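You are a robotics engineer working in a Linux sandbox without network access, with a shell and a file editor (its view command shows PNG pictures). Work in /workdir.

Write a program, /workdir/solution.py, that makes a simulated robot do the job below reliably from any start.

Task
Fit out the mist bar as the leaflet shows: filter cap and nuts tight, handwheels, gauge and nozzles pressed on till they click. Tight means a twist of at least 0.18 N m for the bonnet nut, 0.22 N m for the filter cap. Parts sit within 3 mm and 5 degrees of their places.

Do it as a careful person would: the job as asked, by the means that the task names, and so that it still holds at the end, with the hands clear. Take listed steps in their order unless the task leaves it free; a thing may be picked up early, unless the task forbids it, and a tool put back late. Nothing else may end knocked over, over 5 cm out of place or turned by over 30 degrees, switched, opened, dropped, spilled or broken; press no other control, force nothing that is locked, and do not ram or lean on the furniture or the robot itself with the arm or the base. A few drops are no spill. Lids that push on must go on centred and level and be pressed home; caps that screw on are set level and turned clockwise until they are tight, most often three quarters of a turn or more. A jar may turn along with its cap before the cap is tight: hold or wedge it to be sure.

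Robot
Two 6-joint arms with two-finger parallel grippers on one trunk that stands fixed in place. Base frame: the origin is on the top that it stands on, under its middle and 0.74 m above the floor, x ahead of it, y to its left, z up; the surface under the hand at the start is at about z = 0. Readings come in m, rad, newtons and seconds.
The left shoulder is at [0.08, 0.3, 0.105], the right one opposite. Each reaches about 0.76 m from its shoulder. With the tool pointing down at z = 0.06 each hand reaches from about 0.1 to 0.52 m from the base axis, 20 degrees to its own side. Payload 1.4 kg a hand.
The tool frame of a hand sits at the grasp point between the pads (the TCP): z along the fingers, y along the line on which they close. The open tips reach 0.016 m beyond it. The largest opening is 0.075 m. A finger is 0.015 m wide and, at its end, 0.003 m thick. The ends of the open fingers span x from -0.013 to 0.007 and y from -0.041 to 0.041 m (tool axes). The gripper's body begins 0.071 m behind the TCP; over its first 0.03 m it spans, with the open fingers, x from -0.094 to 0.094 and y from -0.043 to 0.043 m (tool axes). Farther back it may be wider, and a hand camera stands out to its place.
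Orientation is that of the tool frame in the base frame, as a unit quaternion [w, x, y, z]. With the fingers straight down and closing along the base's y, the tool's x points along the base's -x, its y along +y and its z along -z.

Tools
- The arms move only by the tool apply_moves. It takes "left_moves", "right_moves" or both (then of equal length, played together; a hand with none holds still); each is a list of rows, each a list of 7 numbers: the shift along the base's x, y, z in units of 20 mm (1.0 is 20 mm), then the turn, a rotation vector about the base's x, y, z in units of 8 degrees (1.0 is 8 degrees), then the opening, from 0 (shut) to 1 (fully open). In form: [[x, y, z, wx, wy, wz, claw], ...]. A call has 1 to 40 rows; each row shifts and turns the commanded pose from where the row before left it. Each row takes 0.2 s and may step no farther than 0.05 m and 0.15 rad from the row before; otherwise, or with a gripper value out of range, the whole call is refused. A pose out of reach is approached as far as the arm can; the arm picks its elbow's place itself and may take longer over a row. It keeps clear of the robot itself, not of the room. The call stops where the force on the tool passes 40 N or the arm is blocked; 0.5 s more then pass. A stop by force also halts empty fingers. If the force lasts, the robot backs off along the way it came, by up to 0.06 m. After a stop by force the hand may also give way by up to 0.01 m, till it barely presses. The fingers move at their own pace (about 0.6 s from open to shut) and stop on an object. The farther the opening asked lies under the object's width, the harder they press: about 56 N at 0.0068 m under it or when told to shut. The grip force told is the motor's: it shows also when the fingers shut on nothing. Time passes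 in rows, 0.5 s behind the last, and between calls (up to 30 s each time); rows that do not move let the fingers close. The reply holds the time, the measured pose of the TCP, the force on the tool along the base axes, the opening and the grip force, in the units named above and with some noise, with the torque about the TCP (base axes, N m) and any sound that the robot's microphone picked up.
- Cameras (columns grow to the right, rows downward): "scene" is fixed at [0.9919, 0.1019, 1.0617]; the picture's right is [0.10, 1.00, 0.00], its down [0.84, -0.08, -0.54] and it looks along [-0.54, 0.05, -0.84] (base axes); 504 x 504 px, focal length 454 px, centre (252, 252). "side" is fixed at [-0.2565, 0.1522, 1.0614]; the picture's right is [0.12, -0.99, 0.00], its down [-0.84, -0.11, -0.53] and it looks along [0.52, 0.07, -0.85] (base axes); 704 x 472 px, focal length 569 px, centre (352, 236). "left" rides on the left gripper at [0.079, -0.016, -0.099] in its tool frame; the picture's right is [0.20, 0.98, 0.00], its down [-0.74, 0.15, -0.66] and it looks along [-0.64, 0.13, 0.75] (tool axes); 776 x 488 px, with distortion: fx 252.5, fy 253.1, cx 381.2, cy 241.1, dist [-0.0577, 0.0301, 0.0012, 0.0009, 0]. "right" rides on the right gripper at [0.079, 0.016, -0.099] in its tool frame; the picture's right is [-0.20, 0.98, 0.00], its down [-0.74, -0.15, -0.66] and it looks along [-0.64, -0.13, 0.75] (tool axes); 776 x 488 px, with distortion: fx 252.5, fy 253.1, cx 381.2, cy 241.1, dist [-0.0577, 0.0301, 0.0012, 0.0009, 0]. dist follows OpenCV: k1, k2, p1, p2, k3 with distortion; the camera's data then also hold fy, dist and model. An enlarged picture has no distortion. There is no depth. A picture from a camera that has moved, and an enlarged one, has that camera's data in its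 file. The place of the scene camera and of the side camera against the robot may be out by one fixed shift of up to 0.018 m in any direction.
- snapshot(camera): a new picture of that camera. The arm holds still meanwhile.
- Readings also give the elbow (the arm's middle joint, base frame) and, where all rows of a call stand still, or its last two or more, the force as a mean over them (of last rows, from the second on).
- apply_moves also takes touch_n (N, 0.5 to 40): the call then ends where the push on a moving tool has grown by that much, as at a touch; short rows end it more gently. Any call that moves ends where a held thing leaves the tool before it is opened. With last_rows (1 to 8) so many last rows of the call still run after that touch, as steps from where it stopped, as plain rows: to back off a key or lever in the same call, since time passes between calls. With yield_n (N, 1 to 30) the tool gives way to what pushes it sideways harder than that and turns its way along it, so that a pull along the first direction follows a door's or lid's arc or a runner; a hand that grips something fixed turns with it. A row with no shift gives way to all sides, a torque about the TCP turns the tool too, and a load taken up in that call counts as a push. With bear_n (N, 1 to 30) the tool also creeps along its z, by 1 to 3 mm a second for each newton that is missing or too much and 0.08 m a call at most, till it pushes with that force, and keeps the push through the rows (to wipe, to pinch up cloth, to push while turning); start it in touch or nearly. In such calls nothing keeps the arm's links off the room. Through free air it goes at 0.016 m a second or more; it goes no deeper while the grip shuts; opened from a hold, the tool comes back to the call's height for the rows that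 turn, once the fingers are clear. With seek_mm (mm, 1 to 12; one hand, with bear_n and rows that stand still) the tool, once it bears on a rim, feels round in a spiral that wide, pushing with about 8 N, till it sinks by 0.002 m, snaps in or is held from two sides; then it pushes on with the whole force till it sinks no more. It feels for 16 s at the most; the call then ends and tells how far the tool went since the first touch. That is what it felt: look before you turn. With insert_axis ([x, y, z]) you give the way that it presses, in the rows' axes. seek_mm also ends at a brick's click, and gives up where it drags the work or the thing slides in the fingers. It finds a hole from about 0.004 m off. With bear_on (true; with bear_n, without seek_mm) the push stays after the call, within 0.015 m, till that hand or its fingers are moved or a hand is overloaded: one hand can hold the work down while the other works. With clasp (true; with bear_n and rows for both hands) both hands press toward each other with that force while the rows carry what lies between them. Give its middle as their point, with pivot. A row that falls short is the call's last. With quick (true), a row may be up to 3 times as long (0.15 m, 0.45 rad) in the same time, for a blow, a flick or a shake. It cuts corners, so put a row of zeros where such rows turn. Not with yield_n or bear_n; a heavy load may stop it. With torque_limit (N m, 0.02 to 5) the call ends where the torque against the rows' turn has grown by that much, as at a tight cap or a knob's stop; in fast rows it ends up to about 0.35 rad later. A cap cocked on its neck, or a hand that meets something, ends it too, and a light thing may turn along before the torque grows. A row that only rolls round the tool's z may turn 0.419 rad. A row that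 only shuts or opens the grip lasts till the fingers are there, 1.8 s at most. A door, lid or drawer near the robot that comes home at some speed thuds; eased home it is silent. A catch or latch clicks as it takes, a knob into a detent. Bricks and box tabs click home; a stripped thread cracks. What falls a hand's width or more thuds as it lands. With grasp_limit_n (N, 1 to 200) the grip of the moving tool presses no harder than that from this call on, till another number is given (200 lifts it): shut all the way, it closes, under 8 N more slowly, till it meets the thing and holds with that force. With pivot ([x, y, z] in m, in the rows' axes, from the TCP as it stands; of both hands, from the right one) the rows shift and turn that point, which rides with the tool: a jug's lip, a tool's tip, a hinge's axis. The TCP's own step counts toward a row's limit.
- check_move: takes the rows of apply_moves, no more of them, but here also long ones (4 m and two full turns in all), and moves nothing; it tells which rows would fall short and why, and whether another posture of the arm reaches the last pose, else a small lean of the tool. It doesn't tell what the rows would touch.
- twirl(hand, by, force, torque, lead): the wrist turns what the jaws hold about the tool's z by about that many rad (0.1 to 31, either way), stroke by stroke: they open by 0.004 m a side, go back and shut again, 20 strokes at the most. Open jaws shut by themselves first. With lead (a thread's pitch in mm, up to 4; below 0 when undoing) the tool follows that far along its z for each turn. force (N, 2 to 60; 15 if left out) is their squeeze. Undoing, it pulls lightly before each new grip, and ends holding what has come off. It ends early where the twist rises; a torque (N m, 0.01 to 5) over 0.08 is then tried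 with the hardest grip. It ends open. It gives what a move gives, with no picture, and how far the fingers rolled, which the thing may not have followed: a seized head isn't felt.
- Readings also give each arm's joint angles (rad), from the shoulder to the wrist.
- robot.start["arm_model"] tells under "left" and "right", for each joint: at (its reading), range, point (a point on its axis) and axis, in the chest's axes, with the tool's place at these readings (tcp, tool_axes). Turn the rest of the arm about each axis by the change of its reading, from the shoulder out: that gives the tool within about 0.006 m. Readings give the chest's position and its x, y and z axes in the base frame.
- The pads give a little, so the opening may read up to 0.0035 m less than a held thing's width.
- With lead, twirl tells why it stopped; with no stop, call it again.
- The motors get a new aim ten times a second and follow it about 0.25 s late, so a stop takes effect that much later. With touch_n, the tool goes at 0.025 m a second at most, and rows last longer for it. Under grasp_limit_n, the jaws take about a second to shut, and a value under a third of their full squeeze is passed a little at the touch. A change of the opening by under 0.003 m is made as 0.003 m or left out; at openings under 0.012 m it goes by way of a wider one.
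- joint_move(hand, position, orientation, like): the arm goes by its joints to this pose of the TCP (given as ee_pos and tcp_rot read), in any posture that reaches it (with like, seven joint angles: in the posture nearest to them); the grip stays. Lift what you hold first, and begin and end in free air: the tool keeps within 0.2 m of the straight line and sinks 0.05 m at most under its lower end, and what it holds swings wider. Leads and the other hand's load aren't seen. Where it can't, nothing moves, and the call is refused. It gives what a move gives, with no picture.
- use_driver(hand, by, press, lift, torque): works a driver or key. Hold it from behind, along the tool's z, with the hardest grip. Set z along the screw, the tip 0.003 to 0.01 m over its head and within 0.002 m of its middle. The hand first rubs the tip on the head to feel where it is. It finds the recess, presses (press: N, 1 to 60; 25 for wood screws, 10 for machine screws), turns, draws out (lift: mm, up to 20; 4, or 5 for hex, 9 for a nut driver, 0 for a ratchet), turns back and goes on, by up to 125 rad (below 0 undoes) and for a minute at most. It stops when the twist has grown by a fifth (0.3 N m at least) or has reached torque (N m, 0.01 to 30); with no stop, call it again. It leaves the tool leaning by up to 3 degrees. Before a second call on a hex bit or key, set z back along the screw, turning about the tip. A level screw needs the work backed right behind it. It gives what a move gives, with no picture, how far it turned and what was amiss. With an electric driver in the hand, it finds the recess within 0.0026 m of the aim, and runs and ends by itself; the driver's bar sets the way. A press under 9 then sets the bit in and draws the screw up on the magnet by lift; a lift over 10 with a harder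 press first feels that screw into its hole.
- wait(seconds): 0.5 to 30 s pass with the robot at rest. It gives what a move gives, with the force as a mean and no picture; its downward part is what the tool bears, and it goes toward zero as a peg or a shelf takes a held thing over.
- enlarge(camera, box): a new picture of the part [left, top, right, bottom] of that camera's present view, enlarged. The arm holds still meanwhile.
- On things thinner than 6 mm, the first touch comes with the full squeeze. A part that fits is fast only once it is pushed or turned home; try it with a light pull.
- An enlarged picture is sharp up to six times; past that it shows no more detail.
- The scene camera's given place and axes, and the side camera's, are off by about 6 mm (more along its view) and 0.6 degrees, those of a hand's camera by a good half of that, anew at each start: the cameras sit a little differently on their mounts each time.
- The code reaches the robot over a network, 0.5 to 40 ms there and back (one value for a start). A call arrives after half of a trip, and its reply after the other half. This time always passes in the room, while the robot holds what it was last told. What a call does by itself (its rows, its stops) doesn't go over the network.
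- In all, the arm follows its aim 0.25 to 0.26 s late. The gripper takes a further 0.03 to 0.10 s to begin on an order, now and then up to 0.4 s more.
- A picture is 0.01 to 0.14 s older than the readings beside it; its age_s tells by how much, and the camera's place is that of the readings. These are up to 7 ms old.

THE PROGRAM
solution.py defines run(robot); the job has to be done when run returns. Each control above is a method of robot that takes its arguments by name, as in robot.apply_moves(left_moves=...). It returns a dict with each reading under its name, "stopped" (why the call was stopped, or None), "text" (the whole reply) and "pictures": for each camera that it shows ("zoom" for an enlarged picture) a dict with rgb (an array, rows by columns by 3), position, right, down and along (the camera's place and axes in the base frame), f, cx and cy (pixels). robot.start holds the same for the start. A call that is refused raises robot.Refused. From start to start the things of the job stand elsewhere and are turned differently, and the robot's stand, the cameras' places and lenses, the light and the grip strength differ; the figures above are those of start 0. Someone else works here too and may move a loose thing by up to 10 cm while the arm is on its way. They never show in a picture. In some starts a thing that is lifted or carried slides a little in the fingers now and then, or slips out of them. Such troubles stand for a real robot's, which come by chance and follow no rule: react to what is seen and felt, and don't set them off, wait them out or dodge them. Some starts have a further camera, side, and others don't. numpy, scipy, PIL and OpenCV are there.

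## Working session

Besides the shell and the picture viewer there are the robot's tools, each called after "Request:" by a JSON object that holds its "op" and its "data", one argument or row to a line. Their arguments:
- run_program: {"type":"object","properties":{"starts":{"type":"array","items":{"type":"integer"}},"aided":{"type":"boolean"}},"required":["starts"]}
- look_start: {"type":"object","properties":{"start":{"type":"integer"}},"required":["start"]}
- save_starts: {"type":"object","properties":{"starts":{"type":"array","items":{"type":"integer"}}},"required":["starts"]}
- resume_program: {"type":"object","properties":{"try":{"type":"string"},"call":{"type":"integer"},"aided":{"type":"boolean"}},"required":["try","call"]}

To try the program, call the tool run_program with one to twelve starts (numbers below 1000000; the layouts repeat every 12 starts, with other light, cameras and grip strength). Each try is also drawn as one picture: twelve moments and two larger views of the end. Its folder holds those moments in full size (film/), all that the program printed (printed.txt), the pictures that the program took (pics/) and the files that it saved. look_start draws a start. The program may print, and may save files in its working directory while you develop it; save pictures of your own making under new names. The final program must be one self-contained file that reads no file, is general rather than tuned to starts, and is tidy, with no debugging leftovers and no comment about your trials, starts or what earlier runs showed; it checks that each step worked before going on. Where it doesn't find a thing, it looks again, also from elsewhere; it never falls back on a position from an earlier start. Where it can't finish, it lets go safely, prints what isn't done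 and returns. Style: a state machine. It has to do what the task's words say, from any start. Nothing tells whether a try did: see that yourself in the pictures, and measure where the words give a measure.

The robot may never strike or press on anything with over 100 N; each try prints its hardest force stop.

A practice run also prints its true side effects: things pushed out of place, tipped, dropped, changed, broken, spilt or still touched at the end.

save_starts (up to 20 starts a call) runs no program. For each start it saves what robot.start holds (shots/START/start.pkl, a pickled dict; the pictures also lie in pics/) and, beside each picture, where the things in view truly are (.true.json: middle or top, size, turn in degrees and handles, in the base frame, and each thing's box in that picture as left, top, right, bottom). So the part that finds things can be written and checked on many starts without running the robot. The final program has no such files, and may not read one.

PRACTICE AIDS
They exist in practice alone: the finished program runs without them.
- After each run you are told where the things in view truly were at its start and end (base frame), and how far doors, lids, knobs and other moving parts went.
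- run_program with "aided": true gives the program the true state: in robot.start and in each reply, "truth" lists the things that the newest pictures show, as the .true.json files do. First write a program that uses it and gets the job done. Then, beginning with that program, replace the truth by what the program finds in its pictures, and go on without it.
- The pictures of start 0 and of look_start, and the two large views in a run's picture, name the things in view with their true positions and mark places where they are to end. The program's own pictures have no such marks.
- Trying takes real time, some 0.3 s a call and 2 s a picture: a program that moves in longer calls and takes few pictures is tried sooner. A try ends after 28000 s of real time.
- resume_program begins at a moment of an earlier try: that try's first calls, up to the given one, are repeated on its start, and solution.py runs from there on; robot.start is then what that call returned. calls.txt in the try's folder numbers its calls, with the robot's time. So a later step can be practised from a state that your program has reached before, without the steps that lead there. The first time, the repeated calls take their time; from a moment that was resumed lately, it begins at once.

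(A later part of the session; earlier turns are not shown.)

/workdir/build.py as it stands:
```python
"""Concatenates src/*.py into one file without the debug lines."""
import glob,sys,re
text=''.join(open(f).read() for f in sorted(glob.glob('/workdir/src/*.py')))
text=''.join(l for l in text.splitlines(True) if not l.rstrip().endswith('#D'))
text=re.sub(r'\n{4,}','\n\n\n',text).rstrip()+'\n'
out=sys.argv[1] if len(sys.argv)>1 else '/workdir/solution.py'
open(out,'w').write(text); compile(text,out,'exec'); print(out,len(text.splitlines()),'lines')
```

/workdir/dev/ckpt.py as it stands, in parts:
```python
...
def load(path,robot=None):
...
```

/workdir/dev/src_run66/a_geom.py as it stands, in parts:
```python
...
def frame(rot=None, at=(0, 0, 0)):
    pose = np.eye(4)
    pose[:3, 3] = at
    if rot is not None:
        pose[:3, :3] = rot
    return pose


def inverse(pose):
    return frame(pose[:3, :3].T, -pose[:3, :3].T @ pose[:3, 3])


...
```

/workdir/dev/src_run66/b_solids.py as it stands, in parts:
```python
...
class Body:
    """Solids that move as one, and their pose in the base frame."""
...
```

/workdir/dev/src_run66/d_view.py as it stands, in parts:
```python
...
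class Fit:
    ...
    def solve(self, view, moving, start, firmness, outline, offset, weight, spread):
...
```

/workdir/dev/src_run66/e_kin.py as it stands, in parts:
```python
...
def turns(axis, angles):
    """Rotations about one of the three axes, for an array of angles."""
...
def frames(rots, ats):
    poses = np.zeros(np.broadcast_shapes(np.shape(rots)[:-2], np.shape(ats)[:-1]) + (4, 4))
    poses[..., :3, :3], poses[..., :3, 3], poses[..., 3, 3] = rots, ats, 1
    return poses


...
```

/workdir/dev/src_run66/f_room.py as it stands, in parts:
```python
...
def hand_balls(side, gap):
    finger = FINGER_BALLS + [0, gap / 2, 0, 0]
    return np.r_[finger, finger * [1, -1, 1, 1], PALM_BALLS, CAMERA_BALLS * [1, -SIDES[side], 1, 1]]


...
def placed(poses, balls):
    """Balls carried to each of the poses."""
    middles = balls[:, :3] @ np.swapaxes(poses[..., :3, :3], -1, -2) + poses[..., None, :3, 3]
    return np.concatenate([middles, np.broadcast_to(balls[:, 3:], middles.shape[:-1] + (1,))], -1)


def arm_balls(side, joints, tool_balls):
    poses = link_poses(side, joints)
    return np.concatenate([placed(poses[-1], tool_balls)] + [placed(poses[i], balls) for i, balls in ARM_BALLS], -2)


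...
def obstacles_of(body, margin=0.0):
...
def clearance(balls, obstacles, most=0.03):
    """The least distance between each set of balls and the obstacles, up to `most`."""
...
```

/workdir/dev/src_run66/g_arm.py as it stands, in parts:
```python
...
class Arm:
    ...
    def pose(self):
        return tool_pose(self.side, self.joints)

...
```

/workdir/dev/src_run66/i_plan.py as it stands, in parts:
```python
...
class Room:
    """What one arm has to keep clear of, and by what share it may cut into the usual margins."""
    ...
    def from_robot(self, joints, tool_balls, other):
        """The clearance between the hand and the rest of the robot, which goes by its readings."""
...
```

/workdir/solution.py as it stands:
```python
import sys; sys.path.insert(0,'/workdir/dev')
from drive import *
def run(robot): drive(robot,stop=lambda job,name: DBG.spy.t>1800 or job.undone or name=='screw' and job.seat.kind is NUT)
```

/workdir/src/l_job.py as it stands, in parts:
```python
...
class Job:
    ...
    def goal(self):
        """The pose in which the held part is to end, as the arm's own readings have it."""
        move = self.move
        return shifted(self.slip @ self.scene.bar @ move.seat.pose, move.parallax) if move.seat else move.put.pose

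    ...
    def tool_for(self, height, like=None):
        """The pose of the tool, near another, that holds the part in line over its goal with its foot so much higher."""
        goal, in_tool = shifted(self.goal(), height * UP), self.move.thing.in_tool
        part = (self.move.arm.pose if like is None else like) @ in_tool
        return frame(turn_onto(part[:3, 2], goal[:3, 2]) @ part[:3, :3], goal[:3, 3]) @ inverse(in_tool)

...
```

Request:
{"op": "run_program", "data": {
  "starts": [109,116]
}}

```text
start 109: the program ran to its end; ended at 796 s after 436 calls; force stops 0; side effects: none; picture: runs/067_start109/film.png
truly, at the start (base frame, m): valve cartridge middle [0.2, -0.006, 0.029], turned -45.0 degrees; valve cartridge middle [0.048, 0.174, 0.029], turned 9.0 degrees; valve cartridge middle [0.561, -0.036, 0.029], turned 59.0 degrees; valve cartridge middle [0.462, 0.116, 0.029], turned 135.0 degrees; filter screen middle [0.453, 0.348, 0.031], turned -111.0 degrees; sealing ring middle [0.364, 0.656, 0.031], turned -108.0 degrees; bonnet nut middle [0.107, 0.502, 0.008], turned -53.0 degrees; red handwheel middle [0.152, 0.436, 0.008], turned -156.0 degrees; blue mist nozzle middle [0.432, 0.266, 0.009], turned 8.0 degrees; bonnet nut middle [0.154, 0.345, 0.008], turned 50.0 degrees; red handwheel middle [0.433, 0.192, 0.008], turned 68.0 degrees; orange mist nozzle middle [0.349, -0.174, 0.009], turned -1.0 degrees; bonnet nut middle [0.19, 0.06, 0.008], turned -3.0 degrees; red handwheel middle [0.143, 0.269, 0.008], turned 159.0 degrees; orange mist nozzle middle [0.485, -0.005, 0.009], turned -147.0 degrees; bonnet nut middle [0.219, 0.204, 0.008], turned -130.0 degrees
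truly, at the end (base frame, m): valve cartridge middle [0.3, 0.15, 0.07], turned 165.0 degrees; valve cartridge middle [0.048, 0.174, 0.029], turned 9.0 degrees; valve cartridge middle [0.3, 0.36, 0.07], turned 29.0 degrees; valve cartridge middle [0.3, 0.22, 0.07], turned -146.0 degrees; filter screen middle [0.301, 0.496, 0.071], turned -171.0 degrees; sealing ring middle [0.301, 0.494, 0.069], turned 155.0 degrees; bonnet nut middle [0.107, 0.502, 0.008], turned -53.0 degrees; red handwheel middle [0.152, 0.436, 0.008], turned -156.0 degrees; blue mist nozzle middle [0.432, 0.266, 0.009], turned 8.0 degrees; bonnet nut middle [0.154, 0.345, 0.008], turned 50.0 degrees; red handwheel middle [0.433, 0.192, 0.008], turned 68.0 degrees; orange mist nozzle middle [0.349, -0.174, 0.009], turned -1.0 degrees; bonnet nut middle [0.19, 0.06, 0.008], turned -3.0 degrees; red handwheel middle [0.143, 0.269, 0.008], turned 159.0 degrees; orange mist nozzle middle [0.485, -0.005, 0.009], turned -147.0 degrees; bonnet nut middle [0.219, 0.204, 0.008], turned -130.0 degrees

start 116: the program ran to its end; ended at 895 s after 513 calls; force stops 0; side effects: mb nut2 is still touched; picture: runs/067_start116/film.png
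truly, at the start (base frame, m): valve cartridge middle [0.222, -0.463, 0.029], turned 147.0 degrees; valve cartridge middle [0.096, -0.535, 0.029], turned 169.0 degrees; valve cartridge middle [0.26, -0.598, 0.029], turned -17.0 degrees; valve cartridge middle [0.444, -0.808, 0.029], turned 102.0 degrees; filter screen middle [0.472, -0.162, 0.031], turned 75.0 degrees; sealing ring middle [0.424, -0.023, 0.031], turned -98.0 degrees; bonnet nut middle [0.273, -0.335, 0.008], turned -163.0 degrees; red handwheel middle [0.15, 0.012, 0.008], turned 20.0 degrees; blue mist nozzle middle [0.478, -0.469, 0.009], turned -60.0 degrees; bonnet nut middle [0.177, -0.358, 0.008], turned -7.0 degrees; red handwheel middle [0.487, -0.244, 0.008], turned 141.0 degrees; orange mist nozzle middle [0.495, -0.737, 0.009], turned -95.0 degrees; bonnet nut middle [0.568, -0.614, 0.008], turned -163.0 degrees; red handwheel middle [0.298, 0.086, 0.008], turned 86.0 degrees; orange mist nozzle middle [0.584, -0.718, 0.009], turned 173.0 degrees; bonnet nut middle [0.167, -0.58, 0.008], turned 122.0 degrees
truly, at the end (base frame, m): valve cartridge middle [0.35, -0.43, 0.07], turned -73.0 degrees; valve cartridge middle [0.35, -0.5, 0.07], turned 48.0 degrees; valve cartridge middle [0.35, -0.359, 0.07], turned 2.0 degrees; valve cartridge middle [0.35, -0.29, 0.07], turned 93.0 degrees; filter screen middle [0.35, -0.155, 0.071], turned 5.0 degrees; sealing ring middle [0.351, -0.154, 0.069], turned -118.0 degrees; bonnet nut middle [0.273, -0.335, 0.008], turned -163.0 degrees; red handwheel middle [0.15, 0.012, 0.008], turned 20.0 degrees; blue mist nozzle middle [0.478, -0.469, 0.009], turned -60.0 degrees; bonnet nut middle [0.35, -0.5, 0.071], turned 144.0 degrees; red handwheel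 middle [0.487, -0.244, 0.008], turned 141.0 degrees; orange mist nozzle middle [0.495, -0.737, 0.009], turned -95.0 degrees; bonnet nut middle [0.568, -0.614, 0.008], turned -163.0 degrees; red handwheel middle [0.298, 0.086, 0.008], turned 86.0 degrees; orange mist nozzle middle [0.584, -0.718, 0.009], turned 173.0 degrees; bonnet nut middle [0.167, -0.58, 0.008], turned 122.0 degrees
```

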